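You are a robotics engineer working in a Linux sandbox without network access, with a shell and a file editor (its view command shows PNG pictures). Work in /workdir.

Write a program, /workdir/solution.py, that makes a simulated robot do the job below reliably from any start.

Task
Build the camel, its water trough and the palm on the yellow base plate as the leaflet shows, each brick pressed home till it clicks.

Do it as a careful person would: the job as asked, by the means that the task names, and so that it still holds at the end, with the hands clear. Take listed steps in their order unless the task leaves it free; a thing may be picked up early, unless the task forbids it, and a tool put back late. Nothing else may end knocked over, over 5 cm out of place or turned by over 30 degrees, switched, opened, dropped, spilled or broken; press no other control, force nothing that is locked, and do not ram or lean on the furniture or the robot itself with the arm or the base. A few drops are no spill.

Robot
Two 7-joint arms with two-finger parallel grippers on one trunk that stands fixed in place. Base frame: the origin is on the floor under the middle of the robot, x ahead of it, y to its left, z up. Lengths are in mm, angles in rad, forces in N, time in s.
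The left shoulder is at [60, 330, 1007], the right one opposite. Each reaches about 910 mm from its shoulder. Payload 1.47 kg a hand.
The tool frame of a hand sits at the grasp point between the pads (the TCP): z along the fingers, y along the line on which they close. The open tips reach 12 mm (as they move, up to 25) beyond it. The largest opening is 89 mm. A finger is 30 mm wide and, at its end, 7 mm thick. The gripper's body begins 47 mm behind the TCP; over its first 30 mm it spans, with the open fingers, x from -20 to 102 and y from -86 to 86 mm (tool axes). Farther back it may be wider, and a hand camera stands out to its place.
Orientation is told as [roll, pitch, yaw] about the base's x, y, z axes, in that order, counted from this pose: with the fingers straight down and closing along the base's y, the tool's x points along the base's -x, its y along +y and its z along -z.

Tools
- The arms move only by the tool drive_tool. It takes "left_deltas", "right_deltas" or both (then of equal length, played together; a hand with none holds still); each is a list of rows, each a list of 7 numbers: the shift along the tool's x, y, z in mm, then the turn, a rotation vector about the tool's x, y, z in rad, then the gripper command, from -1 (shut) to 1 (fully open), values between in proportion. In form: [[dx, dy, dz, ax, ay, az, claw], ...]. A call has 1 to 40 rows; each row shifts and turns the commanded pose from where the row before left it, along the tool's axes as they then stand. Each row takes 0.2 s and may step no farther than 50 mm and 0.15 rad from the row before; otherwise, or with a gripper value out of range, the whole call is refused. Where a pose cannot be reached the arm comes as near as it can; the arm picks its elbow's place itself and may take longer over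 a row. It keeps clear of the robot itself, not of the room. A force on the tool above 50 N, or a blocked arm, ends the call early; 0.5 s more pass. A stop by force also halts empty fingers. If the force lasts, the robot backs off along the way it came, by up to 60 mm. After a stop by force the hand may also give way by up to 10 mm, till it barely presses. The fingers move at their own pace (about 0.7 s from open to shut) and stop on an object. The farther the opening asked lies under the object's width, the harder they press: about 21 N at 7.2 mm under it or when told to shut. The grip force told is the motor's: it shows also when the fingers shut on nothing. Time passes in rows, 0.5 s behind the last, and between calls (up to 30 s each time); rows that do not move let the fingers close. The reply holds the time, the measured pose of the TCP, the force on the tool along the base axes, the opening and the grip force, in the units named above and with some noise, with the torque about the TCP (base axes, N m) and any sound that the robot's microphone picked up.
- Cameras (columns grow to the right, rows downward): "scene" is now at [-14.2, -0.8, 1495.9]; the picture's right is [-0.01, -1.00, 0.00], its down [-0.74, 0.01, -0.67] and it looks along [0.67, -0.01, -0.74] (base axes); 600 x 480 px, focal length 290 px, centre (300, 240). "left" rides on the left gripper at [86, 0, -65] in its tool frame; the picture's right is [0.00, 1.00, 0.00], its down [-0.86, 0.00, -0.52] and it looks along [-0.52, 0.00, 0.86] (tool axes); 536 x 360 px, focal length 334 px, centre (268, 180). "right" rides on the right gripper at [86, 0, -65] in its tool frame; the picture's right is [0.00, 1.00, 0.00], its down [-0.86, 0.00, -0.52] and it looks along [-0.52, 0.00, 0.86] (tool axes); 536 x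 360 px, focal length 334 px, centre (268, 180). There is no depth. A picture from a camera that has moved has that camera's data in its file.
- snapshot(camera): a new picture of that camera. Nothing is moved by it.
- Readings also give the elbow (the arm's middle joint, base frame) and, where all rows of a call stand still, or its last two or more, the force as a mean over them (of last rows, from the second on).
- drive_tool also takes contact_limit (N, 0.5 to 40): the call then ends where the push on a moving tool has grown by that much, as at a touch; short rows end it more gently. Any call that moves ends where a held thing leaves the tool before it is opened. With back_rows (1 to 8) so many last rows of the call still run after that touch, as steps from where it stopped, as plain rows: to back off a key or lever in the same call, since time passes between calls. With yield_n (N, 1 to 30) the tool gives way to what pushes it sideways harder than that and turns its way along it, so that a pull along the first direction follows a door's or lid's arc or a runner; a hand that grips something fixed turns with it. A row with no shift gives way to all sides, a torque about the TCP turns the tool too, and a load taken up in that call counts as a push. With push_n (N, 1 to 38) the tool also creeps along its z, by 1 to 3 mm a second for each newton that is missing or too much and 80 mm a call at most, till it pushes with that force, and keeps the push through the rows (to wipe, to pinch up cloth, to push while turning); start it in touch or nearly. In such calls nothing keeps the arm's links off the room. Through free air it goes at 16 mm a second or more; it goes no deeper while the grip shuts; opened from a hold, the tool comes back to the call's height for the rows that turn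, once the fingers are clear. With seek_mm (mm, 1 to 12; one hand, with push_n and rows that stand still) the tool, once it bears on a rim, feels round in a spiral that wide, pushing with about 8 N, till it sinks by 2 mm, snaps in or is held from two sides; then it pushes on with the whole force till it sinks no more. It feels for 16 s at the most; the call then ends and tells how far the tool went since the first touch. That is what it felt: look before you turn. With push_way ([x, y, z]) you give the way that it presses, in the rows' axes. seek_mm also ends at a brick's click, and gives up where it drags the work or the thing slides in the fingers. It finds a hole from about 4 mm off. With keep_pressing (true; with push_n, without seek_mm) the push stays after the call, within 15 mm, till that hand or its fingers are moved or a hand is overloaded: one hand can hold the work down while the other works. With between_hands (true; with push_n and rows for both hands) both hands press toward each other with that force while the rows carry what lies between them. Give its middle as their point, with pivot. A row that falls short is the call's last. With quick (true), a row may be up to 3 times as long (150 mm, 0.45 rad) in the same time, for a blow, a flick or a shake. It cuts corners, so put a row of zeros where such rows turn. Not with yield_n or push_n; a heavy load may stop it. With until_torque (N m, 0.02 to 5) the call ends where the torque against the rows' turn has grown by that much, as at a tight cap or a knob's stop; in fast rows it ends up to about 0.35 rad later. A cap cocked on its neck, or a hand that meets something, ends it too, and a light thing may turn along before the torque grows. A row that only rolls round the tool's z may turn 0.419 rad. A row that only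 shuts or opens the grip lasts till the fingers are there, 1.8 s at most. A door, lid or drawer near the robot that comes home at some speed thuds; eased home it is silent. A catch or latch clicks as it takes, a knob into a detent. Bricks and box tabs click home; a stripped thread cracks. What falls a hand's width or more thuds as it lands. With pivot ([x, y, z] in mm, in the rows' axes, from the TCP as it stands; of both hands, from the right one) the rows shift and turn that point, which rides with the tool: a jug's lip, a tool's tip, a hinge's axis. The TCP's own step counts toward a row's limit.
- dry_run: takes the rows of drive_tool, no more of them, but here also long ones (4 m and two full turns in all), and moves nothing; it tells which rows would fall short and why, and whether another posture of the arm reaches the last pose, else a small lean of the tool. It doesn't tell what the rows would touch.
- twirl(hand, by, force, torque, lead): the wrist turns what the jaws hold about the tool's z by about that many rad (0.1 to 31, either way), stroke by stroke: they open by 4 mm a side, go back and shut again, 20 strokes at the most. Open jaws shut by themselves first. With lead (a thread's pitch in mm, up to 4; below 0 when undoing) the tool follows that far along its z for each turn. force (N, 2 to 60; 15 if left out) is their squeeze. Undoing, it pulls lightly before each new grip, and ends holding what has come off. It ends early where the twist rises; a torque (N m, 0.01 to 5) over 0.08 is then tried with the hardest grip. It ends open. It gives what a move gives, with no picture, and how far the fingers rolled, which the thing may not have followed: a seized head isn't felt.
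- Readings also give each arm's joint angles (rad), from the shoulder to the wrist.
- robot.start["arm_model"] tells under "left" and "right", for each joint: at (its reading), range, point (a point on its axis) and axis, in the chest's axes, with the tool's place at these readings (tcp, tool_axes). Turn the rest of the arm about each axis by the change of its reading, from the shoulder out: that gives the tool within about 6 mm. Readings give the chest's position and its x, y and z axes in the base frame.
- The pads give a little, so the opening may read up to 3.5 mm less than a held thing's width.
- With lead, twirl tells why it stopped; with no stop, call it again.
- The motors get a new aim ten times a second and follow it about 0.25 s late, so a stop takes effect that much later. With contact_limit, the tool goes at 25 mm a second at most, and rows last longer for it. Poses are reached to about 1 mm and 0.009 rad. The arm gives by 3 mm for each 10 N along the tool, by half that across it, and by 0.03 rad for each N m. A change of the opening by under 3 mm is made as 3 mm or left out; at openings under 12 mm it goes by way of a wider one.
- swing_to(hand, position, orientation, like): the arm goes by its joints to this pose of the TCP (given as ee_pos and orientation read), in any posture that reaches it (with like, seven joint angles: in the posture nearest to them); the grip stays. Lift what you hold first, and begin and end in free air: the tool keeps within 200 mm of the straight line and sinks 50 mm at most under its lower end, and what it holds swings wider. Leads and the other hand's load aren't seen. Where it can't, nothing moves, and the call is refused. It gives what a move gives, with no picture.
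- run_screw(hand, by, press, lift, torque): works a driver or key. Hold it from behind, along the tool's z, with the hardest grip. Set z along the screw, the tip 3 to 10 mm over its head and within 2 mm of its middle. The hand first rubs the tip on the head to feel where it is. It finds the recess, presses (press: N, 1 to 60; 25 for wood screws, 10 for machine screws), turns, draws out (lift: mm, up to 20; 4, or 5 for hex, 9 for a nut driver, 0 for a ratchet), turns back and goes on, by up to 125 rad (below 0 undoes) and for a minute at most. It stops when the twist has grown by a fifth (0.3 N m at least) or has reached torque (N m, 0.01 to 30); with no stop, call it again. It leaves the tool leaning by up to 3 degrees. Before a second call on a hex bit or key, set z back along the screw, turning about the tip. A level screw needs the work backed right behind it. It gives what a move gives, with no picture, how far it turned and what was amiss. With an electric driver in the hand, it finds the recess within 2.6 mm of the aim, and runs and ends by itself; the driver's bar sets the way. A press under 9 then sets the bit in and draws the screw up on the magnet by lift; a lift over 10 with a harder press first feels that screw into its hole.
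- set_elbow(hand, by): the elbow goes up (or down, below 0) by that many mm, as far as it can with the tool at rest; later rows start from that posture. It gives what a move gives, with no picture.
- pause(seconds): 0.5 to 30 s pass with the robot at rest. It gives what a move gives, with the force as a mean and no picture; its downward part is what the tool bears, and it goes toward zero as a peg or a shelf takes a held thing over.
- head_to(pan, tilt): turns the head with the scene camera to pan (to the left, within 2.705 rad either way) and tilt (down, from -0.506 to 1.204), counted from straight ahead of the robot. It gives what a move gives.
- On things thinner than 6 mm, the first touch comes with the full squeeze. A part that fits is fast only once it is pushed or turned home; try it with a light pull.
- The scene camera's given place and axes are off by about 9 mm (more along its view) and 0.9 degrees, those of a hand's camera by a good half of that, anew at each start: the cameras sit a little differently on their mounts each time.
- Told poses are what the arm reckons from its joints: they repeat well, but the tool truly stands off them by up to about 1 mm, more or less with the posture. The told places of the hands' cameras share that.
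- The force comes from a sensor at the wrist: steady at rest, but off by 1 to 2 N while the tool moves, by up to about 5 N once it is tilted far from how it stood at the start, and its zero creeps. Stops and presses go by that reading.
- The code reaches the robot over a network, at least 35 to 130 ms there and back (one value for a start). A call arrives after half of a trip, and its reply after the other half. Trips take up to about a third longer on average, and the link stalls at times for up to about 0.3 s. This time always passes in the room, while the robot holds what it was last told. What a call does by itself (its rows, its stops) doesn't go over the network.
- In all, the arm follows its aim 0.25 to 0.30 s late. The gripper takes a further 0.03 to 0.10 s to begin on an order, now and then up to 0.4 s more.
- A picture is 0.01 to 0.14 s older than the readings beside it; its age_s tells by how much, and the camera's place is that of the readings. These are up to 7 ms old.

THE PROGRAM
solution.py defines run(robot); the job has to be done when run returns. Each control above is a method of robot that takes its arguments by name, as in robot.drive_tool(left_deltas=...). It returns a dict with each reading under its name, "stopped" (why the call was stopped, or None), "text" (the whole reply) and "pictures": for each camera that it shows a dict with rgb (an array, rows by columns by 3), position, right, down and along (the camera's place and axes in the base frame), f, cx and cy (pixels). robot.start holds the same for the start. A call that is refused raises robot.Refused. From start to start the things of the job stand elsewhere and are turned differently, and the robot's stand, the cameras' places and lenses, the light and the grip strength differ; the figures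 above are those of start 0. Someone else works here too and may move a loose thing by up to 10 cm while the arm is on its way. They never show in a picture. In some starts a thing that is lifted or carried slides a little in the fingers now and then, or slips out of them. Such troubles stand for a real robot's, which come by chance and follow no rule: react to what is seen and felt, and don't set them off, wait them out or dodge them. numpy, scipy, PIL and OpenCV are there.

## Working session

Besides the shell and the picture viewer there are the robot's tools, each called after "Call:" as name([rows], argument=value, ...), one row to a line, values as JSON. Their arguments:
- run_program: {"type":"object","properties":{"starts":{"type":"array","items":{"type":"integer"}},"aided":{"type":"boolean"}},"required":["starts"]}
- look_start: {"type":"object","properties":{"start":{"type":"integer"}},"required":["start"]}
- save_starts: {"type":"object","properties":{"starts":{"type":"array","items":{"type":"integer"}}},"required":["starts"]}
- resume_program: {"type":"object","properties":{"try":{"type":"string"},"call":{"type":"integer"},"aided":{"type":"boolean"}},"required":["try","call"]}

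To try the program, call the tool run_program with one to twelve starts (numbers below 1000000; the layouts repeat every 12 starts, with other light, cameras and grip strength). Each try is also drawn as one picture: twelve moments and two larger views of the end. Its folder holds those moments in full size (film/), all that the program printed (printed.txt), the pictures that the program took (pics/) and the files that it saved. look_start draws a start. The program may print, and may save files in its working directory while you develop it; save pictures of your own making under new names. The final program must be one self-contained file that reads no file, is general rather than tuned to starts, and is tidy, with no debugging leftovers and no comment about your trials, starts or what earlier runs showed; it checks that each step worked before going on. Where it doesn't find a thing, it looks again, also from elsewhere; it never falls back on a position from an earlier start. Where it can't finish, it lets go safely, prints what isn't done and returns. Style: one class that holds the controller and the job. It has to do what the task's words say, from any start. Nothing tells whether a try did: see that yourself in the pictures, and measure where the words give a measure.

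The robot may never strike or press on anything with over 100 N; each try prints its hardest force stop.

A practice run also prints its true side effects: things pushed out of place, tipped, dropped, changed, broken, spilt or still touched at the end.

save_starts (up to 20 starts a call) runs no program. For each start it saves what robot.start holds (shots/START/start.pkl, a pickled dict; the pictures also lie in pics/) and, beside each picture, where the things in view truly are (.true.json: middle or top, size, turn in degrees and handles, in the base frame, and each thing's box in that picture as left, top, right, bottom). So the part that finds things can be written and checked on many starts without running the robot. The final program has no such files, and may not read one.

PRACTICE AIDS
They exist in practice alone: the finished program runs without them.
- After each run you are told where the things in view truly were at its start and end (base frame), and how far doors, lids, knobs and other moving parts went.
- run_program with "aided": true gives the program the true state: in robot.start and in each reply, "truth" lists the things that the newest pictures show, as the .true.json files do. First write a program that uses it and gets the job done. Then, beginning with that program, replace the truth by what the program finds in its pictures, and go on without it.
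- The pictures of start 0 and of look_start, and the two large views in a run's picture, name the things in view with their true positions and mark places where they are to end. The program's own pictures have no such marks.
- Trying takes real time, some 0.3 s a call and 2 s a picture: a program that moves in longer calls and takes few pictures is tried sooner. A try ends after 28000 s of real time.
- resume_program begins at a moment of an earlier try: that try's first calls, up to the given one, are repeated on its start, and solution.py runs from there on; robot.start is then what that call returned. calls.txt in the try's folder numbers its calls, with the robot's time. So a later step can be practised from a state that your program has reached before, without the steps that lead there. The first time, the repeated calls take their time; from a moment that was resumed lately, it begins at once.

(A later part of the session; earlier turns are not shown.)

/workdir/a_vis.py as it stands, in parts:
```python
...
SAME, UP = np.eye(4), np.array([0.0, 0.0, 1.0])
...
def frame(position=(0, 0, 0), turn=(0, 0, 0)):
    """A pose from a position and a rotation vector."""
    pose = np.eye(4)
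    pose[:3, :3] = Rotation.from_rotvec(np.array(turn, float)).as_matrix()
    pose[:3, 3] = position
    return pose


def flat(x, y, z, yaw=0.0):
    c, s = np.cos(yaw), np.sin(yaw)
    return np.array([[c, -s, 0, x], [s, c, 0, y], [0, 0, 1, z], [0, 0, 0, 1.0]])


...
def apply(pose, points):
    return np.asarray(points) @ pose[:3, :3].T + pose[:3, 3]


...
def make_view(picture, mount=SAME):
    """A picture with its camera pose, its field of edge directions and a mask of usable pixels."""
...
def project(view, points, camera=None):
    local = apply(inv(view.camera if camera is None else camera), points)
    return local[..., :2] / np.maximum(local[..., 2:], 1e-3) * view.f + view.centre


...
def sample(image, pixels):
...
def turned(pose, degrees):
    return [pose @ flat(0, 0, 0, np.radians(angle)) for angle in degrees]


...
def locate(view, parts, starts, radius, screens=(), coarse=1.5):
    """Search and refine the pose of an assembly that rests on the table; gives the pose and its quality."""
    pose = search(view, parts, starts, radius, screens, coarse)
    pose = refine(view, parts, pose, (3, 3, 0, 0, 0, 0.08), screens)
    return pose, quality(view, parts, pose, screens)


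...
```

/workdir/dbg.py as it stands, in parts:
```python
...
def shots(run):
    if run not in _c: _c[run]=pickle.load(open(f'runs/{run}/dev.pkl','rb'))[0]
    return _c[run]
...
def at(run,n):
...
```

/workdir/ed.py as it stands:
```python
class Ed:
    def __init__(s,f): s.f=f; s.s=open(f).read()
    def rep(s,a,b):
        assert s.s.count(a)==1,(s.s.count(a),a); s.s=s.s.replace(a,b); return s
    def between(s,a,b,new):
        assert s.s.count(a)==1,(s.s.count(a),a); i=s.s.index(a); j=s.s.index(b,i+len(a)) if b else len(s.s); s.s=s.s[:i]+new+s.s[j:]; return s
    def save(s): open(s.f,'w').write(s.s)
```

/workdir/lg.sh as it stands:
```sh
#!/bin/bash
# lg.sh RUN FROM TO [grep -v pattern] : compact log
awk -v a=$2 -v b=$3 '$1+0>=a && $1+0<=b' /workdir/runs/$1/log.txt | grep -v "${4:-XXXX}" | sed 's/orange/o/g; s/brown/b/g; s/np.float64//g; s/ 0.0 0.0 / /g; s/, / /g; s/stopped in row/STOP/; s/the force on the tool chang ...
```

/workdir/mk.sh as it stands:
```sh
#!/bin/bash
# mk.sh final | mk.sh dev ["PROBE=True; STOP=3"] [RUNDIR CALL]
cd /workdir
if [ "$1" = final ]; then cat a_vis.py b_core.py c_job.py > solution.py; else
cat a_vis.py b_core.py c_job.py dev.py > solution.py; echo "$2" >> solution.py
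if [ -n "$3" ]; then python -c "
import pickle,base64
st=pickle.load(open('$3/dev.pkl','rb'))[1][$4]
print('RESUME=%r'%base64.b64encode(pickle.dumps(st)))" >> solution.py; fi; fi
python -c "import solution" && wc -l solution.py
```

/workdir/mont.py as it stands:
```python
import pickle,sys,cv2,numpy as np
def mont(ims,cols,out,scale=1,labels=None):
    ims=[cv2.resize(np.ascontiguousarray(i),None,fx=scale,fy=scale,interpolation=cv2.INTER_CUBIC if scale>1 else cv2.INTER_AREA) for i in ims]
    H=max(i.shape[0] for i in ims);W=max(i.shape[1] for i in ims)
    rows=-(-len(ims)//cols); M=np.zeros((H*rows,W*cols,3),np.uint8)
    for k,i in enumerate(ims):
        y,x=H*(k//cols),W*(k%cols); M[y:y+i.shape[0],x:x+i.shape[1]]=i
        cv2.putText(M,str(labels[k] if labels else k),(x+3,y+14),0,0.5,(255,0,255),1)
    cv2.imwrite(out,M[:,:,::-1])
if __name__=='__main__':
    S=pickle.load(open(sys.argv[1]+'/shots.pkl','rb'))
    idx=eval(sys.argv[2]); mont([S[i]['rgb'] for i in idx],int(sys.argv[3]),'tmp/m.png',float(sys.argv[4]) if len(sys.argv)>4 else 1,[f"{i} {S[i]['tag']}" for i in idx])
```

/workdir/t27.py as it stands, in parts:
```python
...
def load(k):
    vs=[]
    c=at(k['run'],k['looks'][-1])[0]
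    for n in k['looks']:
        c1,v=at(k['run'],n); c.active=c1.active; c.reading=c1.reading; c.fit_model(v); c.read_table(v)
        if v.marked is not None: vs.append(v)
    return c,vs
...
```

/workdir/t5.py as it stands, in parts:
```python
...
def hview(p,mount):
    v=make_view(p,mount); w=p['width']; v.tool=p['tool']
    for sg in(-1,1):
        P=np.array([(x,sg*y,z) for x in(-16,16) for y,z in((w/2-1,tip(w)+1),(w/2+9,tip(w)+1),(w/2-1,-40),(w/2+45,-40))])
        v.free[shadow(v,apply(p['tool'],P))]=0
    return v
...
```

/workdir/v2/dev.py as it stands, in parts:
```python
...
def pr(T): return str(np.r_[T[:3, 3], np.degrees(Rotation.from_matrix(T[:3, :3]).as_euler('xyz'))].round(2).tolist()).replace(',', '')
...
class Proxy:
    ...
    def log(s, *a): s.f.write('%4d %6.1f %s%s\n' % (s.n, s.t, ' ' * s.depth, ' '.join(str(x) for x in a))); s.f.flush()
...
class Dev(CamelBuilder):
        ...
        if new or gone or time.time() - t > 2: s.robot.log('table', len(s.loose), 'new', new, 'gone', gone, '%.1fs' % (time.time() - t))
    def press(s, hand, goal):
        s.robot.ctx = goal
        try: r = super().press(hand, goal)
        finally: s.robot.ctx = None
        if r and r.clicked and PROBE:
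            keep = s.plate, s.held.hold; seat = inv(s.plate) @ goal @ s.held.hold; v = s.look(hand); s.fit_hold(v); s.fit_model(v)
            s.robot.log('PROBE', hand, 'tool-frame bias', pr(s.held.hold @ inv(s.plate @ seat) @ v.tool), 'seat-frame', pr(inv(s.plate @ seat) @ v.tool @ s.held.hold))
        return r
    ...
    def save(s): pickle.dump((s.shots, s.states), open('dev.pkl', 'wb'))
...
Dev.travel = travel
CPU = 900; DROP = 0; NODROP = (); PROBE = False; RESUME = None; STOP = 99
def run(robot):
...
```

```bash
cd /workdir && cat > t42.py <<'E'
from dbg import *
best=[]
for run in sorted(glob.glob('runs/018_start*')):
    run=run[5:]
    for s in shots(run):
        L=s[4]['leaflet']
        if L is None: continue
        cam=s[2]@frame((86,0,-65)); P=apply(L,[(75,0,130),(5,150,10),(5,-150,10),(140,150,240),(140,-150,240)])
        loc=apply(inv(s[2]),P)-(86,0,-65); al=loc@(-.52,0,.86)
        ok=(al>0)&(abs(loc[:,1]/al)<.8)&(abs(loc@(-.86,0,-.52)/al)<.54)
        if ok.sum()>=3: best.append((-ok.sum(),al[0],run,s[0]))
best.sort(); print(best[:5])
ims=[cv2.resize(at(best[0][2],best[0][3])[1].rgb.astype(np.uint8),None,fx=2.6,fy=2.6,interpolation=cv2.INTER_CUBIC)]
v=at('018_start18',shots('018_start18')[-1][0])[1]; ims.append(cv2.resize(v.rgb.astype(np.uint8),None,fx=2.6,fy=2.6,interpolation=cv2.INTER_CUBIC))
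mont(ims,1,'tmp/m.png',1)
E
python t42.py; ls *.png tmp/*.png | head -30
```

```text
[(np.int64(-3), np.float64(272.5334146306088), '018_start12', 56), (np.int64(-3), np.float64(294.25948776117235), '018_start20', 9), (np.int64(-3), np.float64(332.14073463981657), '018_start12', 8), (np.int64(-3), np.float64(336.0209109177813), '018_start20', 60), (np.int64(-3), np.float64(341.73417041386597), '018_start13', 105)]
tmp/L002.png
tmp/L004.png
tmp/L007.png
tmp/L009.png
tmp/L011.png
tmp/L014.png
tmp/L016.png
tmp/all.png
tmp/m.png
tmp/m2.png
tmp/s0.png
tmp/s1.png
tmp/s10.png
tmp/s11.png
tmp/s2.png
tmp/s3.png
tmp/s4.png
tmp/s5.png
tmp/s6.png
tmp/s7.png
tmp/s8.png
tmp/s9.png
tmp/z.pngls: cannot access '*.png': No such file or directory
```

View /workdir/tmp/m.png

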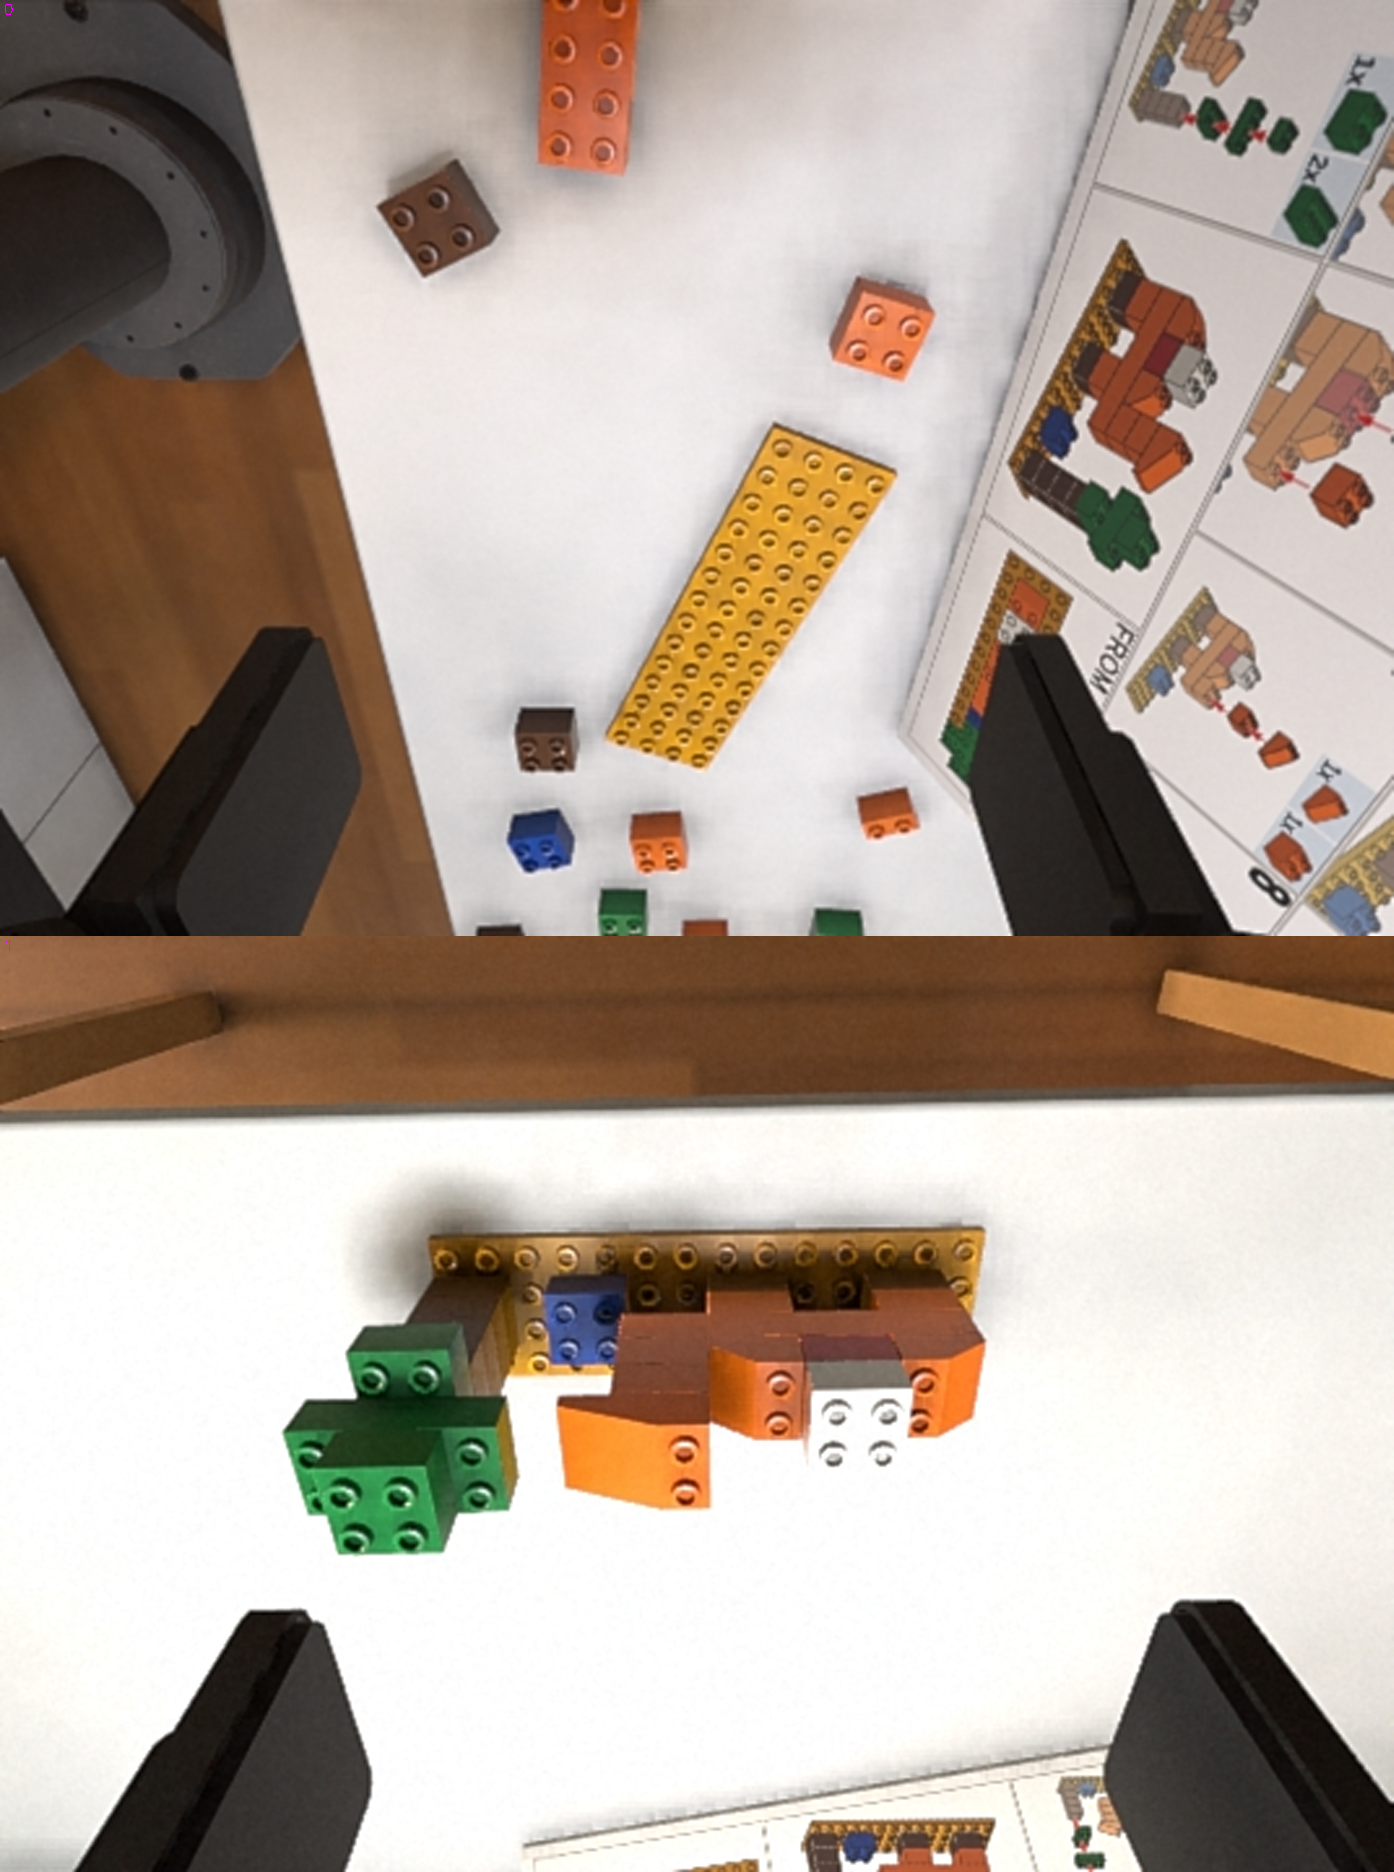

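```bash
cd /workdir && cat > t43.py <<'E'
from t5 import *
ims=[]
for i in range(12):
    S,M=pickle.load(open(f'runs/008_start{i}/shots.pkl','rb'))
    v=make_view(S[0]); lf=[('leaflet',SAME)]
    L,q=locate(v,lf,turned(flat(850,40,740),range(-30,31,3)),200,coarse=2)
    best=None
    for k,hd in((3,'right'),(10,'left')):
        h=hview(S[k],M[hd]); L2,q2=locate(h,lf,turned(L,np.arange(-3,3.1,.5)),35,coarse=2)
        s,y=np.meshgrid(np.arange(100,8,-.4),np.arange(105,-205,-.4),indexing='ij')
        P=apply(L2,np.dstack([s*.5,y,s*.866])); px=project(h,P); fr=(sample(h.free,px)>0).mean()*(q2>.4)
        if best is None or fr>best[0]: best=(fr,sample(h.rgb,px))
    ims.append(best[1].astype(np.uint8))
mont(ims,2,'tmp/m.png',1)
E
python t43.py
```

```text
(no output)
```

View /workdir/tmp/m.png

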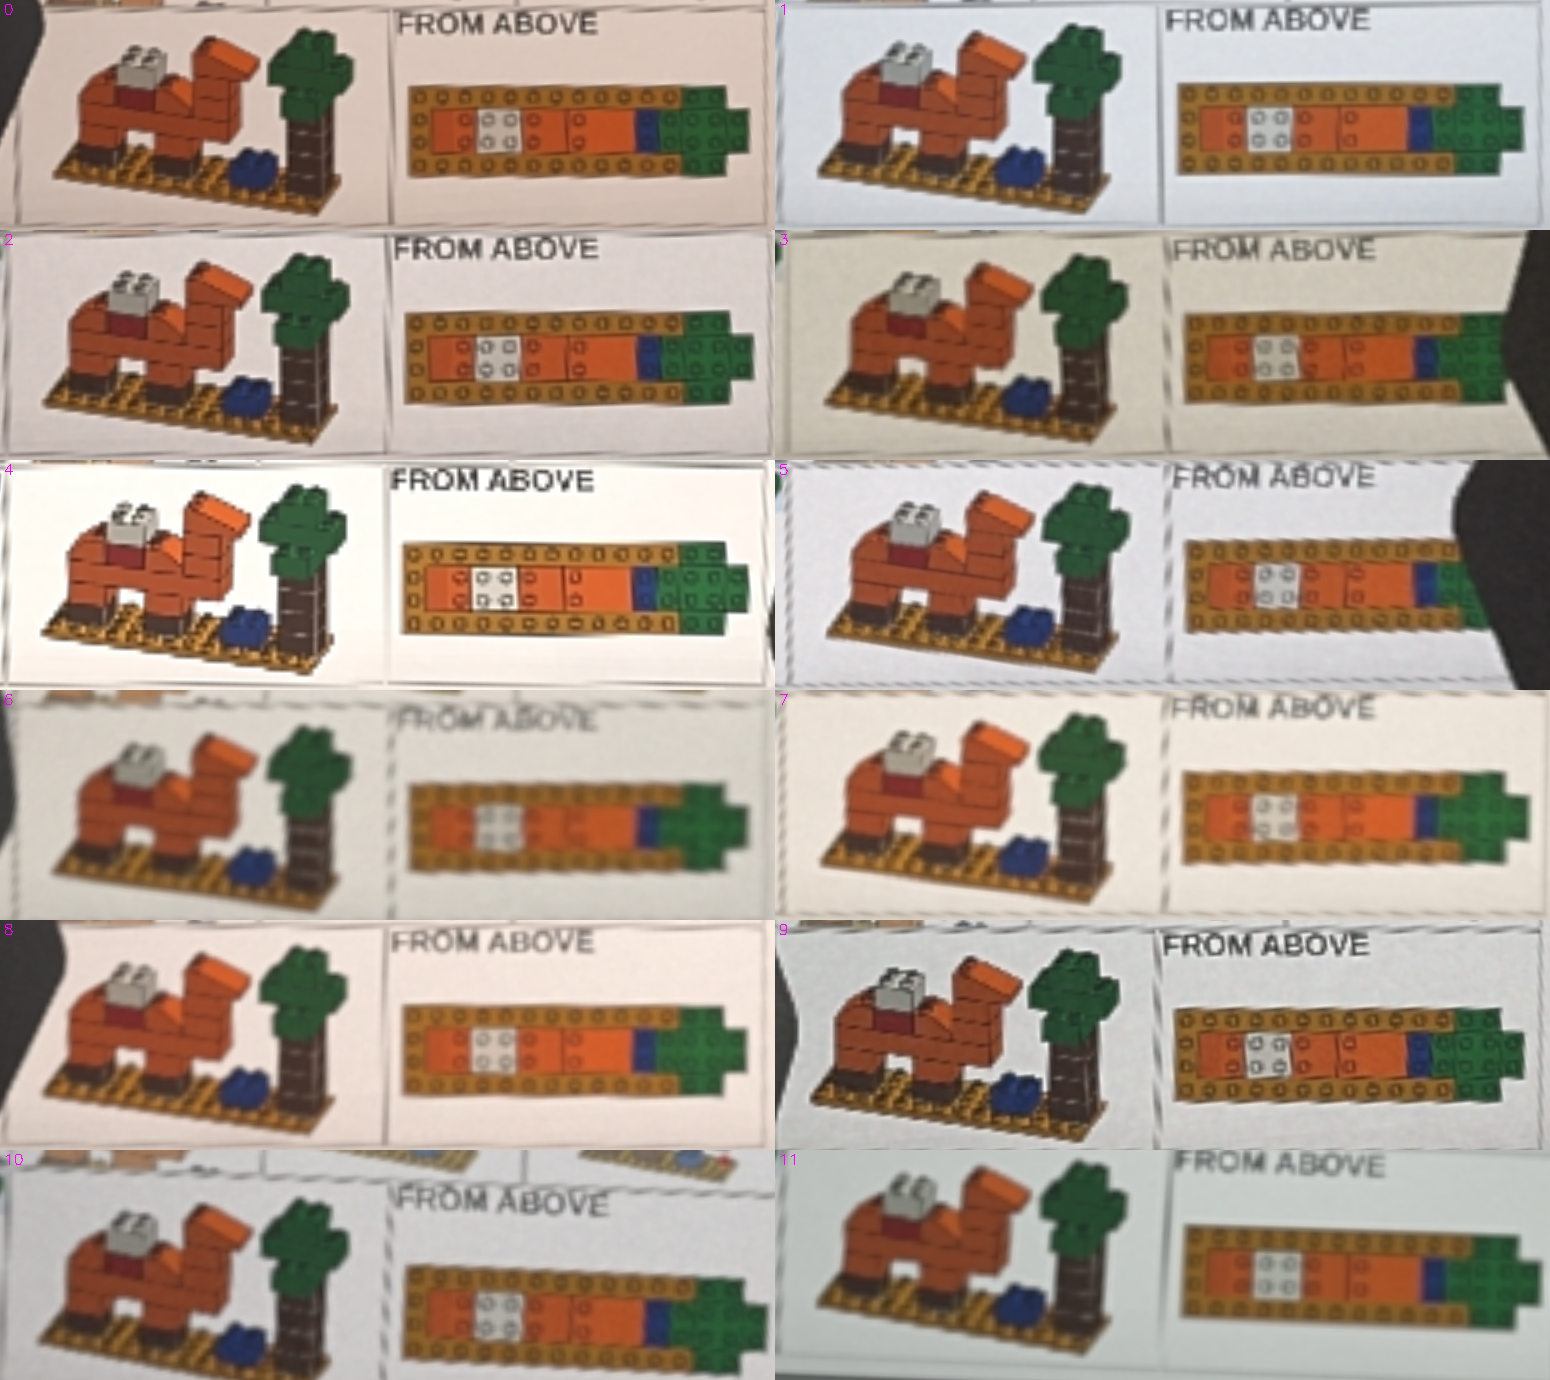

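```bash
cd /workdir; grep -n "ADVANCE" runs/018_start14/log.txt | head -9; grep "ADVANCE step 6" runs/018_start17/log.txt; ./lg.sh 018_start14 205 230 "zzzz" 180
```

```text
43:  62  126.3 == ADVANCE step 1 brown 2x2 brick cpu 17
58:  78  158.3 == ADVANCE step 1 brown 2x2 brick cpu 22
66:  89  178.1 == ADVANCE step 1 brown 2x2 brick cpu 25
73: 100  191.9 == ADVANCE step 1 brown 2x2 brick cpu 27
106: 131  224.5 == ADVANCE step 2 brown 2x2 brick cpu 29
137: 161  258.7 == ADVANCE step 3 blue 2x2 brick cpu 33
169: 192  293.9 == ADVANCE step 4 orange 2x2 brick cpu 36
199: 219  323.5 == ADVANCE step 5 orange 2x2 brick cpu 39
215: 235  352.8 == ADVANCE step 5 orange 2x2 brick cpu 43
 248  344.4 == ADVANCE step 6 orange 2x8 brick cpu 52
 260  364.6 == ADVANCE step 6 orange 2x8 brick cpu 54
 267  377.1 == ADVANCE step 6 orange 2x8 brick cpu 55
 283  397.0 == ADVANCE step 6 orange 2x8 brick cpu 58
 290  410.6 == ADVANCE step 6 orange 2x8 brick cpu 61
 205 311.9 . r 1 REL[0.07 0.25 -8.04 -0.2 0.27 -0.19] F [-0.3 0.1 0.1] M [-0.01 -0.06 -0.01] w 31.5 g 24.4 
 206 312.7 . r 1 REL[0.16 0.45 -6.74 -0.2 0.27 -0.19] F [-0.2 0.2 0.2] M [-0.03 -0.03 -0.01] w 31.5 g 25.0 
 207 313.5 . r 1 REL[-0.03 0.35 -5.84 -0.2 0.27 -0.19] F [-0.2 0.1 0.3] M [-0.02 -0.03 -0.01] w 31.5 g 25.4 
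 208 314.3 . r 1 REL[0.07 -0.85 -4.74 -0.25 0.27 -0.19] F [-0.1 -0.1 0.2] M [0.01 -0.04 0.0] w 31.5 g 25.1 
 209 315.1 . r 1 REL[-0.03 0.45 -3.54 -0.2 0.27 -0.19] F [-0.1 -0.1 -0.2] M [0.01 -0.05 0.0] w 31.5 g 24.9 
 210 315.9 . r 1 REL[-0.63 -0.55 -3.24 -0.2 0.16 -0.19] F [-1.2 -0.4 3.2] M [0.03 0.01 -0.01] w 31.5 g 24.8 
 211 316.8 . r 1 REL[-0.43 -0.45 -3.04 0.15 -0.07 -0.07] F [-0.3 -0.2 5.3] M [0.05 -0.02 -0.01] w 31.5 g 24.8 
 212 317.6 . r 1 REL[-0.43 -0.35 -2.74 0.2 -0.13 -0.07] F [0.0 -0.5 8.3] M [0.01 0.01 0.0] w 31.5 g 24.8 
 213 318.4 . r 1 REL[-0.53 -0.45 -2.24 0.43 -0.25 -0.13] F [-1.5 -0.7 11.7] M [0.0 0.01 -0.02] w 31.5 g 25.3 
 214 319.2 . r 1 REL[-0.33 -0.35 -0.04 0.03 -0.25 -0.13] F [0.5 1.1 11.1] M [0.05 -0.05 -0.01] w 31.5 g 25.0 click 
 215 320.0 . r 1 REL[-0.43 0.15 0.06 -0.2 0.21 -0.13] F [-0.3 0.0 1.4] M [0.05 0.05 -0.01] w 31.5 g 24.9 
 215 320.0 < press True sunk 3.0 level 0.0
 215 320.0 > let_go right
 217 322.4 < let_go <o 2x2 [599.84 95.19 765.89 -0.23 0.24 0.45]>
 217 322.4 > standing_proud right <o 2x2 [599.84 95.19 765.89 -0.23 0.24 0.45]> [-80.0 0.0 25.6 90.0]
 219 323.5 LOOK right [599.5 94.9 840.7 179.77 -0.17 -89.53] J [ 0.79 0.93 -0.23 1.03 0.19 1.21 2.15] [ 255. -149. 1140.]
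 219 323.5 model True [600.53 14.74 740.87 -0.09 -0.05 -89.61] q 0.67
 219 323.5 < standing_proud -0.34
 219 323.5 == ADVANCE step 5 o 2x2 brick cpu 39
 219 323.5 > pick right <o 2x2 [736.67 -288.6 740.36 81.4]> [0.0 0.0 29.0 180.0 0.0 180.0] [0.0 -0.0 29.0 180.0 0.0 180.0]
 222 328.8 LOOK right [737.4 -288.2 815.1 -180.0 -0.11 -98.53] J [ 0.24 0.92 -0.3 1.13 0.27 1.12 1.66] [ 320. -282. 1144.]
 227 336.3 . r 3 [737.6 -288.0 815.3] F [-0.3 0.5 0.0] M [-0.07 -0.07 0.0] w 0.0 g 20.5 STOP 3 (right hand): the held thing left the tool; the commanded pose is now the 
 227 336.3 > let_down
 229 338.6 > hunt <o 2x2 [736.88 -288.2 740.36 81.57]> ([ 737.66 -288.03 785.96])
 229 338.6 > find_model right
```

```bash
cd /workdir && ./lg.sh 018_start14 231 280 "zzzz" 180; ./mk.sh dev "DROP=0; STOP=6; CPU=200" runs/018_start14 235
```

```text
 232 347.5 LOOK right [527.2 15.2 1020.8 180.0 0.11 179.71] J [ 0.19 0.42 0.59 1.41 -0.23 1.38 -2.36] [ 211. -272. 1257.]
 232 347.5 > spot_model <view>
 232 347.5 < spot_model True
 232 347.5 < find_model <view>
 232 347.5 > seek <o 2x2 [736.88 -288.2 740.36 81.57]> [ 737.66 -288.03 785.96]
 235 352.8 LOOK right [737.1 -251.7 939.6 180.0 0.0 89.93] J [ 0.03 0.86 0.19 0.86 -0.14 1.43 -1.4 ] [ 315. -313. 1159.]
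 235 352.8 model False [600.15 14.49 740.5 -89.72] q 0.00
 235 352.8 table 16 new ['<o 2x2 [738.9 -288.72 740.36 80.89]>'] gone [] 1.3s
 235 352.8 < seek True
 235 352.8 == ADVANCE step 5 o 2x2 brick cpu 43
 235 352.8 > pick right <o 2x2 [738.9 -288.72 740.36 80.89]> [0.0 0.0 29.0 180.0 0.0 180.0] [0.0 -0.0 29.0 180.0 0.0 180.0]
 238 361.1 LOOK right [738.8 -288.6 814.7 -180.0 0.11 -99.04] J [ 0.27 0.94 -0.35 1.12 0.31 1.13 1.64] [ 321. -278. 1140.]
 243 369.0 < pick True
 243 369.0 > line_up right way(right <o 2x2 [738.91 -288.65 740.36 80.93]> grip[0.0 0.0 29.0 180.0 0.0 180.0] cost 0)
 246 372.6 LOOK right [600.6 28.5 831.0 180.0 0.0 -89.87] J [ 0.8 0.78 -0.31 1.35 0.25 1.06 2.02] [ 239. -168. 1181.]
 246 372.6 hold True [-0.4 -0.61 29.43] change [-0.72 -0.66 -0.11 -0.11 0.1 0.05] q 0.79
 246 372.6 model True [600.66 14.56 740.89 -0.12 0.01 -89.65] q 0.83
 249 375.7 LOOK right [600.6 28.2 813.8 180.0 0.0 -89.87] J [ 0.8 0.8 -0.3 1.36 0.26 1.02 2.02] [ 242. -166. 1176.]
 249 375.7 hold True [-0.19 -0.66 29.36] change [0.16 -0.09 -0.07 -0.06 0.08 0.08] q 0.79
 249 375.7 model True [600.72 14.59 740.77 -0.11 0.03 -89.68] q 0.85
 249 375.7 < line_up True
 249 375.7 > press right [599.99 30.72 795.32 -179.94 0.2 -89.55]
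 250 377.5 . r 1 REL[-0.82 -0.83 -11.77 -0.06 0.2 0.33] F [0.1 0.0 0.3] M [0.0 -0.01 -0.01] w 31.5 g 25.0 
 251 378.3 . r 1 REL[-0.51 0.18 -8.37 -0.06 0.2 0.33] F [-0.1 0.0 -0.1] M [-0.01 -0.02 0.0] w 31.5 g 25.3 
 252 379.9 . r 1 REL[-0.31 -0.12 -7.77 -0.06 0.2 0.27] F [-0.2 -0.1 2.3] M [-0.03 0.03 0.03] w 31.5 g 24.8 
 253 380.8 . r 1 REL[-0.11 -0.02 -7.47 -0.06 0.09 0.15] F [-0.6 0.4 4.2] M [-0.01 0.02 0.02] w 31.5 g 24.9 
 254 381.9 == ADVANCE step 5 o 2x2 brick cpu 47
 254 381.9 > put_down
 257 385.8 LOOK right [739.2 -281.4 813.8 -179.77 -0.11 -98.93] J [ 0.28 0.94 -0.36 1.12 0.32 1.13 1.65] [ 320. -274. 1140.]
 257 385.8 hold True [-0.38 -0.69 33.53] change [0.2 -0.03 4.17 -0.0 -0.75 0.01] q 0.79
 257 385.8 table 15 new ['<b 2x2 [734.98 -313.79 740.36 81.42]>'] gone ['<white 2x2 [667.6 -306.76 740.36 -0.09]>'] 3.0s
 260 391.2 LOOK right [679.5 -280.3 818.5 -179.83 -0.52 -98.93] J [ 0.38 0.71 -0.39 1.52 0.29 0.97 1.64] [ 278. -264. 1198.]
 260 391.2 hold True [ 0.05 -0.56 33.54] change [0.47 0.12 0.01 -0.02 -0.07 0.01] q 0.80
 260 391.2 table 15 new ['<o 2x2 sloped [794.31 -246.66 740.36 -9.15]>'] gone ['<b 2x2 [734.98 -313.79 740.36 81.42]>'] 7.6s
 261 397.7 . r 3 [679.7 -280.1 802.6] F [0.0 -0.1 0.3] M [-0.01 -0.07 -0.02] w 31.5 g 25.1 STOP 3 (right hand): touch
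 262 398.8 . r 17 [679.8 -280.0 802.6] F [0.0 0.0 0.4] M [0.0 -0.04 -0.01] w 31.5 g 24.5 STOP 3 (right hand): touch
 266 403.6 LOOK right [725.3 -296.0 819.5 -179.83 -0.52 -98.93] J [ 0.29 0.87 -0.37 1.23 0.3 1.09 1.63] [ 311. -275. 1158.]
 266 403.6 hold True [-0.4 -0.62 33.65] change [-0.41 -0.07 0.11 -0.01 -0.06 0.01] q 0.78
 266 403.6 table 15 new [] gone [] 4.6s
 267 408.9 . r 3 [725.3 -295.8 813.0] F [-0.4 -0.1 -0.5] M [0.03 -0.07 -0.01] w 31.5 g 24.8 STOP 2 (right hand): touch
 268 410.0 . r 22 [725.5 -295.6 811.9] F [-0.4 0.1 0.7] M [0.0 -0.04 0.0] w 31.5 g 25.3 STOP 3 (right hand): touch
 272 414.1 LOOK right [724.4 -295.6 818.7 -179.77 -0.97 -98.87] J [ 0.29 0.87 -0.37 1.24 0.3 1.09 1.64] [ 310. -274. 1159.]
 272 414.1 hold True [-0.28 -0.24 33.54] change [0.07 0.35 -0.11 -0.06 0.08 0.06] q 0.76
 272 414.1 table 15 new [] gone [] 5.5s
 273 418.6 . r 3 [724.7 -295.7 811.8] F [-0.2 -0.1 0.4] M [-0.02 -0.08 0.01] w 31.5 g 24.8 STOP 2 (right hand): touch
 274 419.7 . r 21 [724.9 -295.6 811.8] F [-0.1 0.2 0.4] M [-0.03 -0.03 -0.02] w 31.5 g 24.8 STOP 3 (right hand): touch
 275 421.1 > let_down
 277 425.0 . r 19 [723.0 -294.9 811.5] F [0.1 0.0 0.2] M [0.02 -0.03 0.01] w 31.5 g 25.0 STOP 11 (right hand): touch
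 279 427.6 > hunt <o 2x2 [738.91 -288.65 740.36 80.93]> ([ 724.32 -295.65 822.86])
 279 427.6 > find_model right
1860 solution.py
```

Call:
resume_program(try="018_start14", call=235)

```text
start 14: the program crashed; ended at 353 s after 0 calls; force stops 0; side effects: none; picture: runs/019_start14/film.png
truly, at the start (base frame, mm): yellow base plate middle [717.0, -10.0, 745.0], turned -122.0 degrees; brown two-by-two brick middle [651.0, -199.0, 752.0], turned 73.0 degrees; brown two-by-two brick middle [716.0, -377.0, 752.0], turned -67.0 degrees; blue two-by-two brick middle [570.0, -95.0, 752.0], turned -126.0 degrees; orange two-by-two brick middle [718.0, 232.0, 752.0], turned -76.0 degrees; orange two-by-two brick middle [736.0, -288.0, 752.0], turned 82.0 degrees; orange two-by-eight brick middle [773.0, 227.0, 752.0], turned -88.0 degrees; orange two-by-two sloped brick middle [732.0, -217.0, 752.0], turned -73.0 degrees; red two-by-two brick middle [590.0, 353.0, 752.0], turned 94.0 degrees; orange two-by-two sloped brick middle [658.0, 229.0, 752.0], turned 95.0 degrees; orange two-by-two brick middle [551.0, -208.0, 752.0], turned -70.0 degrees; white two-by-two brick middle [667.0, -307.0, 752.0], turned -90.0 degrees; orange two-by-two brick middle [643.0, 360.0, 752.0], turned -105.0 degrees; orange two-by-three sloped brick middle [572.0, -452.0, 752.0], turned -104.0 degrees; brown two-by-two brick middle [666.0, 289.0, 752.0], turned 86.0 degrees; brown two-by-two brick middle [588.0, -365.0, 752.0], turned -104.0 degrees
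truly, at the end (base frame, mm): yellow base plate middle [600.0, 15.0, 745.0], turned -89.0 degrees; brown two-by-two brick middle [599.0, 95.0, 758.0], turned 91.0 degrees; brown two-by-two brick middle [716.0, -377.0, 752.0], turned -67.0 degrees; blue two-by-two brick middle [600.0, -33.0, 758.0], turned -89.0 degrees; orange two-by-two brick middle [718.0, 232.0, 752.0], turned -76.0 degrees; orange two-by-two brick middle [738.0, -288.0, 752.0], turned 81.0 degrees; orange two-by-eight brick middle [773.0, 227.0, 752.0], turned -88.0 degrees; orange two-by-two sloped brick middle [732.0, -217.0, 752.0], turned -73.0 degrees; red two-by-two brick middle [590.0, 353.0, 752.0], turned 94.0 degrees; orange two-by-two sloped brick middle [658.0, 229.0, 752.0], turned 95.0 degrees; orange two-by-two brick middle [599.0, 95.0, 777.0], turned -89.0 degrees; white two-by-two brick middle [667.0, -307.0, 752.0], turned -90.0 degrees; orange two-by-two brick middle [643.0, 360.0, 752.0], turned -105.0 degrees; orange two-by-three sloped brick middle [572.0, -452.0, 752.0], turned -104.0 degrees; brown two-by-two brick middle [666.0, 289.0, 752.0], turned 86.0 degrees; brown two-by-two brick middle [588.0, -365.0, 752.0], turned -104.0 degrees
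Traceback (most recent call last):
  File "solution.py", line 1847, in run
    p = Proxy(robot); c = Dev(p); c.rng = np.random.default_rng(int(robot.start['pictures']['scene']['rgb'].sum()))
                                                                    ~~~~~~~~~~~~~~~~~~~~~~~^^^^^^^^^
KeyError: 'scene'
```

```bash
cd /workdir && sed -i "s/c.rng = np.random.default_rng(int(robot.start\['pictures'\]\['scene'\]\['rgb'\].sum()))/c.rng = np.random.default_rng(sum(int(q['rgb'].sum()) for q in robot.start.get('pictures', {}).values()))/" dev.py && ./mk.sh dev "DROP=0; STOP=6; CPU=200" runs/018_start14 235
```

```text
1860 solution.py
```

Call:
resume_program(try="018_start14", call=235)

```text
start 14: the program ran to its end; ended at 470 s after 89 calls; force stops 0; side effects: none; picture: runs/020_start14/film.png
truly, at the start (base frame, mm): yellow base plate middle [717.0, -10.0, 745.0], turned -122.0 degrees; brown two-by-two brick middle [651.0, -199.0, 752.0], turned 73.0 degrees; brown two-by-two brick middle [716.0, -377.0, 752.0], turned -67.0 degrees; blue two-by-two brick middle [570.0, -95.0, 752.0], turned -126.0 degrees; orange two-by-two brick middle [718.0, 232.0, 752.0], turned -76.0 degrees; orange two-by-two brick middle [736.0, -288.0, 752.0], turned 82.0 degrees; orange two-by-eight brick middle [773.0, 227.0, 752.0], turned -88.0 degrees; orange two-by-two sloped brick middle [732.0, -217.0, 752.0], turned -73.0 degrees; red two-by-two brick middle [590.0, 353.0, 752.0], turned 94.0 degrees; orange two-by-two sloped brick middle [658.0, 229.0, 752.0], turned 95.0 degrees; orange two-by-two brick middle [551.0, -208.0, 752.0], turned -70.0 degrees; white two-by-two brick middle [667.0, -307.0, 752.0], turned -90.0 degrees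; orange two-by-two brick middle [643.0, 360.0, 752.0], turned -105.0 degrees; orange two-by-three sloped brick middle [572.0, -452.0, 752.0], turned -104.0 degrees; brown two-by-two brick middle [666.0, 289.0, 752.0], turned 86.0 degrees; brown two-by-two brick middle [588.0, -365.0, 752.0], turned -104.0 degrees
truly, at the end (base frame, mm): yellow base plate middle [599.0, 17.0, 745.0], turned -90.0 degrees; brown two-by-two brick middle [598.0, 97.0, 758.0], turned 90.0 degrees; brown two-by-two brick middle [716.0, -377.0, 752.0], turned -67.0 degrees; blue two-by-two brick middle [599.0, -31.0, 758.0], turned -90.0 degrees; orange two-by-two brick middle [718.0, 232.0, 752.0], turned -76.0 degrees; orange two-by-two brick middle [599.0, 33.0, 777.0], turned 90.0 degrees; orange two-by-eight brick middle [598.0, 49.0, 797.0], turned -90.0 degrees; orange two-by-two sloped brick middle [732.0, -217.0, 752.0], turned -73.0 degrees; red two-by-two brick middle [590.0, 353.0, 752.0], turned 94.0 degrees; orange two-by-two sloped brick middle [658.0, 229.0, 752.0], turned 95.0 degrees; orange two-by-two brick middle [598.0, 97.0, 777.0], turned -90.0 degrees; white two-by-two brick middle [667.0, -307.0, 752.0], turned -90.0 degrees; orange two-by-two brick middle [643.0, 360.0, 752.0], turned -105.0 degrees; orange two-by-three sloped brick middle [572.0, -452.0, 752.0], turned -104.0 degrees; brown two-by-two brick middle [666.0, 289.0, 752.0], turned 86.0 degrees; brown two-by-two brick middle [588.0, -365.0, 752.0], turned -104.0 degrees
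Not finished, because dev stop. Bricks not built in: orange 2x2 sloped brick, red 2x2 brick, orange 2x2 sloped brick, white 2x2 brick, orange 2x2 brick, orange 2x2 brick, orange 2x3 sloped brick, brown 2x2 brick, brown 2x2 brick, brown 2x2 brick, brown 2x2 brick, green 2x4 brick, green 2x4 brick, green 2x2 brick.
built 6 calls 89 clock 470.4 cpu 11
```

```bash
cd /workdir && ./lg.sh 020_start14 8 48 "zzzz" 170
```

```text
 8 367.2 < pick True
 8 367.2 > line_up right way(right <o 2x2 [738.85 -288.44 740.36 80.87]> grip[0.0 0.0 29.0 180.0 0.0 180.0] cost 0)
 11 371.5 LOOK right [599.7 26.0 830.6 -179.89 0.11 -89.59] J [ 0.8 0.77 -0.31 1.36 0.25 1.05 2.01] [ 238. -169. 1183.]
 11 371.5 hold True [-0.74 -0.58 29.51] change [-0.17 -0.61 0.17 -0.05 -0.14 0.01] q 0.77
 11 371.5 model True [600.57 14.55 740.66 -0.11 0.02 -89.64] q 0.84
 14 374.4 LOOK right [600.2 27.5 814.4 180.0 -0.4 -89.59] J [ 0.81 0.8 -0.31 1.36 0.25 1.03 2.01] [ 241. -165. 1176.]
 14 374.4 hold True [-0.78 -0.74 29.62] change [-0.07 -0.17 0.11 -0.03 0.07 0.03] q 0.78
 14 374.4 model True [600.78 14.64 740.83 -0.11 0.03 -89.69] q 0.84
 14 374.4 < line_up True
 14 374.4 > press right [600.02 30.3 795.65 179.97 -0.05 -89.66]
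 15 375.8 . r 1 REL[-0.48 -0.38 -11.45 0.03 0.47 -0.07] F [0.0 0.0 0.1] M [-0.01 0.0 -0.01] w 31.5 g 24.5 
 16 376.6 . r 1 REL[-0.19 -0.28 -9.25 0.03 0.35 -0.07] F [-0.2 0.0 0.0] M [0.0 -0.03 -0.02] w 31.5 g 24.5 
 17 377.6 . r 1 REL[-0.29 0.72 -7.45 0.03 0.35 -0.07] F [0.1 0.1 0.2] M [-0.02 0.0 -0.01] w 31.5 g 25.0 
 18 378.5 . r 1 REL[-0.29 -0.58 -6.55 0.03 0.35 -0.07] F [0.0 0.2 0.1] M [-0.04 -0.02 0.0] w 31.5 g 24.3 
 19 379.4 . r 1 REL[-0.19 0.52 -5.05 0.14 0.35 -0.07] F [-0.1 -0.2 0.2] M [0.02 -0.01 -0.02] w 31.5 g 24.6 
 20 380.2 . r 1 REL[-0.09 0.22 -3.65 0.03 0.35 -0.07] F [-0.4 -0.1 0.9] M [0.0 -0.01 0.0] w 31.5 g 24.9 
 21 381.0 . r 1 REL[-0.19 0.12 -3.55 0.03 0.35 -0.07] F [-0.6 -0.4 1.9] M [0.0 -0.01 0.0] w 31.5 g 25.0 
 22 381.9 . r 1 REL[0.11 -0.08 -3.15 -0.2 -0.28 -0.13] F [0.5 -0.2 5.0] M [0.01 -0.01 0.0] w 31.5 g 24.6 
 23 382.7 . r 1 REL[0.11 0.02 -2.75 0.03 0.07 -0.18] F [-2.0 -1.1 9.7] M [-0.03 0.06 -0.01] w 31.5 g 24.9 
 24 383.5 . r 1 REL[0.5 0.52 -0.25 0.26 -0.16 -0.13] F [1.5 1.2 8.2] M [0.02 -0.07 0.0] w 31.5 g 24.8 
 25 384.3 . r 1 REL[0.4 0.52 0.05 0.32 -0.16 -0.13] F [0.5 0.4 12.5] M [-0.03 0.04 0.01] w 31.5 g 25.2 click 
 26 385.9 . r 1 REL[-0.7 0.52 -0.45 -0.26 0.24 -0.13] F [-0.2 0.2 -0.7] M [-0.02 -0.03 0.0] w 31.5 g 25.1 
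 26 385.9 < press True sunk 3.2 level -0.1
 26 385.9 > let_go right
 28 388.5 < let_go <o 2x2 [600.09 31.64 766.48 0.36 0.21 90.43]>
 28 388.5 > standing_proud right <o 2x2 [600.09 31.64 766.48 0.36 0.21 90.43]> [-16.0 0.0 25.6 180.0]
 30 389.6 LOOK right [599.8 31.9 841.6 179.71 -0.29 -89.53] J [ 0.8 0.77 -0.31 1.32 0.24 1.09 2.02] [ 238. -168. 1182.]
 30 389.6 model True [600.12 15.43 740.88 -0.11 -0.03 -89.7] q 0.69
 30 389.6 < standing_proud -0.09
 30 389.6 == ADVANCE step 6 o 2x8 brick cpu 4
 30 389.6 > shift <o 2x8 [773.8 227.79 740.36 92.56]>
 30 389.6 > pick left <o 2x8 [773.8 227.79 740.36 92.56]> [-4.6 0.0 29.63 180.0 10.0 0.0] [9.67 -0.0 28.38 -180.0 10.0 0.0]
 32 395.4 SWING right [-0.257 0.185 -0.08 1.74 0.017 1.22 1.232] 1 -360.9 1285.1] chest position: [-0.0 -0.1 1007.0] chest axes: [[1.0 0.0 0.0] [0.0 1.0 0.0] [0.0 0.0 1.0
 35 402.3 LOOK left [773.4 230.8 814.1 -179.94 10.08 92.57] J [ 0.13 1.14 -0.11 0.72 0.29 1.27 1.61] [ 347. 300. 1081.]
 40 410.8 < pick True
 40 410.8 > put_down
 43 413.5 LOOK left [710.9 111.8 813.9 -179.94 10.08 92.57] J [ 0.34 0.89 -0.11 1.19 0.29 1.03 1.75] [ 307. 248. 1152.]
 43 413.5 hold True [10.04 0.45 28.19] change [-0.05 0.46 -0.12 -0.03 -0.02 -0.17] q 0.81
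 45 418.2 . l 8 [711.0 103.4 770.1] F [0.1 0.1 1.2] M [-0.05 0.02 -0.01] w 31.5 g 24.8 STOP 8 (left hand): touch
 45 418.2 > let_go left
 47 420.7 < let_go <o 2x8 [711.2 108.36 740.59 0.05 0.1 92.73]>
 47 420.7 < shift True
 47 420.7 == ADVANCE step 6 o 2x8 brick cpu 7
 47 420.7 > pick left <o 2x8 [711.2 108.36 740.36 92.73]> [16.0 0.0 29.0 180.0 0.0 180.0] [16.0 -0.0 29.0 180.0 0.0 180.0]
```

```bash
cd /workdir && python - <<'E'
from ed import Ed
e=Ed('dev.py')
e.rep('''    def press(s, hand, goal):
        s.robot.ctx = goal
''','''    def press(s, hand, goal):
        if len(s.built) in SLIDE:
            d = frame(*SLIDE.pop(len(s.built))); new = inv(d) @ s.held.hold
            goal = goal @ s.held.hold @ inv(new); s.held.hold = new; s.robot.log('DEVSLIDE', pr(d))
        s.robot.ctx = goal
''')
e.rep("CPU = 900;","SLIDE = {}; CPU = 900;")
e.save()
E
./mk.sh dev "DROP=0; STOP=9; CPU=300; SLIDE={5:((0,0,4.2),(0,0,0)),6:((0,0,4),(0,0,0)),7:((0,0,5.5),(0,0,0)),8:((2,0,2),(0,0.06,0)),9:((0.5,0,3.5),(0,0,0))}" runs/018_start14 235
```

```text
1863 solution.py
```

Call:
resume_program(try="018_start14", call=235)

```text
start 14: the program ran to its end; ended at 606 s after 212 calls; force stops 0; side effects: none; picture: runs/021_start14/film.png
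truly, at the start (base frame, mm): yellow base plate middle [717.0, -10.0, 745.0], turned -122.0 degrees; brown two-by-two brick middle [651.0, -199.0, 752.0], turned 73.0 degrees; brown two-by-two brick middle [716.0, -377.0, 752.0], turned -67.0 degrees; blue two-by-two brick middle [570.0, -95.0, 752.0], turned -126.0 degrees; orange two-by-two brick middle [718.0, 232.0, 752.0], turned -76.0 degrees; orange two-by-two brick middle [736.0, -288.0, 752.0], turned 82.0 degrees; orange two-by-eight brick middle [773.0, 227.0, 752.0], turned -88.0 degrees; orange two-by-two sloped brick middle [732.0, -217.0, 752.0], turned -73.0 degrees; red two-by-two brick middle [590.0, 353.0, 752.0], turned 94.0 degrees; orange two-by-two sloped brick middle [658.0, 229.0, 752.0], turned 95.0 degrees; orange two-by-two brick middle [551.0, -208.0, 752.0], turned -70.0 degrees; white two-by-two brick middle [667.0, -307.0, 752.0], turned -90.0 degrees; orange two-by-two brick middle [643.0, 360.0, 752.0], turned -105.0 degrees; orange two-by-three sloped brick middle [572.0, -452.0, 752.0], turned -104.0 degrees; brown two-by-two brick middle [666.0, 289.0, 752.0], turned 86.0 degrees; brown two-by-two brick middle [588.0, -365.0, 752.0], turned -104.0 degrees
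truly, at the end (base frame, mm): yellow base plate middle [596.0, 16.0, 745.0], turned -89.0 degrees; brown two-by-two brick middle [594.0, 96.0, 758.0], turned 91.0 degrees; brown two-by-two brick middle [716.0, -377.0, 752.0], turned -67.0 degrees; blue two-by-two brick middle [596.0, -32.0, 758.0], turned -89.0 degrees; orange two-by-two brick middle [718.0, 232.0, 752.0], turned -76.0 degrees; orange two-by-two brick middle [595.0, 32.0, 777.0], turned 91.0 degrees; orange two-by-eight brick middle [595.0, 48.0, 797.0], turned -89.0 degrees; orange two-by-two sloped brick middle [595.0, 32.0, 816.0], turned -89.0 degrees; red two-by-two brick middle [595.0, 64.0, 816.0], turned 1.0 degrees; orange two-by-two sloped brick middle [594.0, 96.0, 816.0], turned 91.0 degrees; orange two-by-two brick middle [594.0, 96.0, 777.0], turned -89.0 degrees; white two-by-two brick middle [667.0, -307.0, 752.0], turned -90.0 degrees; orange two-by-two brick middle [643.0, 360.0, 752.0], turned -105.0 degrees; orange two-by-three sloped brick middle [572.0, -452.0, 752.0], turned -104.0 degrees; brown two-by-two brick middle [666.0, 289.0, 752.0], turned 86.0 degrees; brown two-by-two brick middle [588.0, -365.0, 752.0], turned -104.0 degrees
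Not finished, because dev stop. Bricks not built in: white 2x2 brick, orange 2x2 brick, orange 2x2 brick, orange 2x3 sloped brick, brown 2x2 brick, brown 2x2 brick, brown 2x2 brick, brown 2x2 brick, green 2x4 brick, green 2x4 brick, green 2x2 brick.
built 9 calls 212 clock 605.7 cpu 30
```

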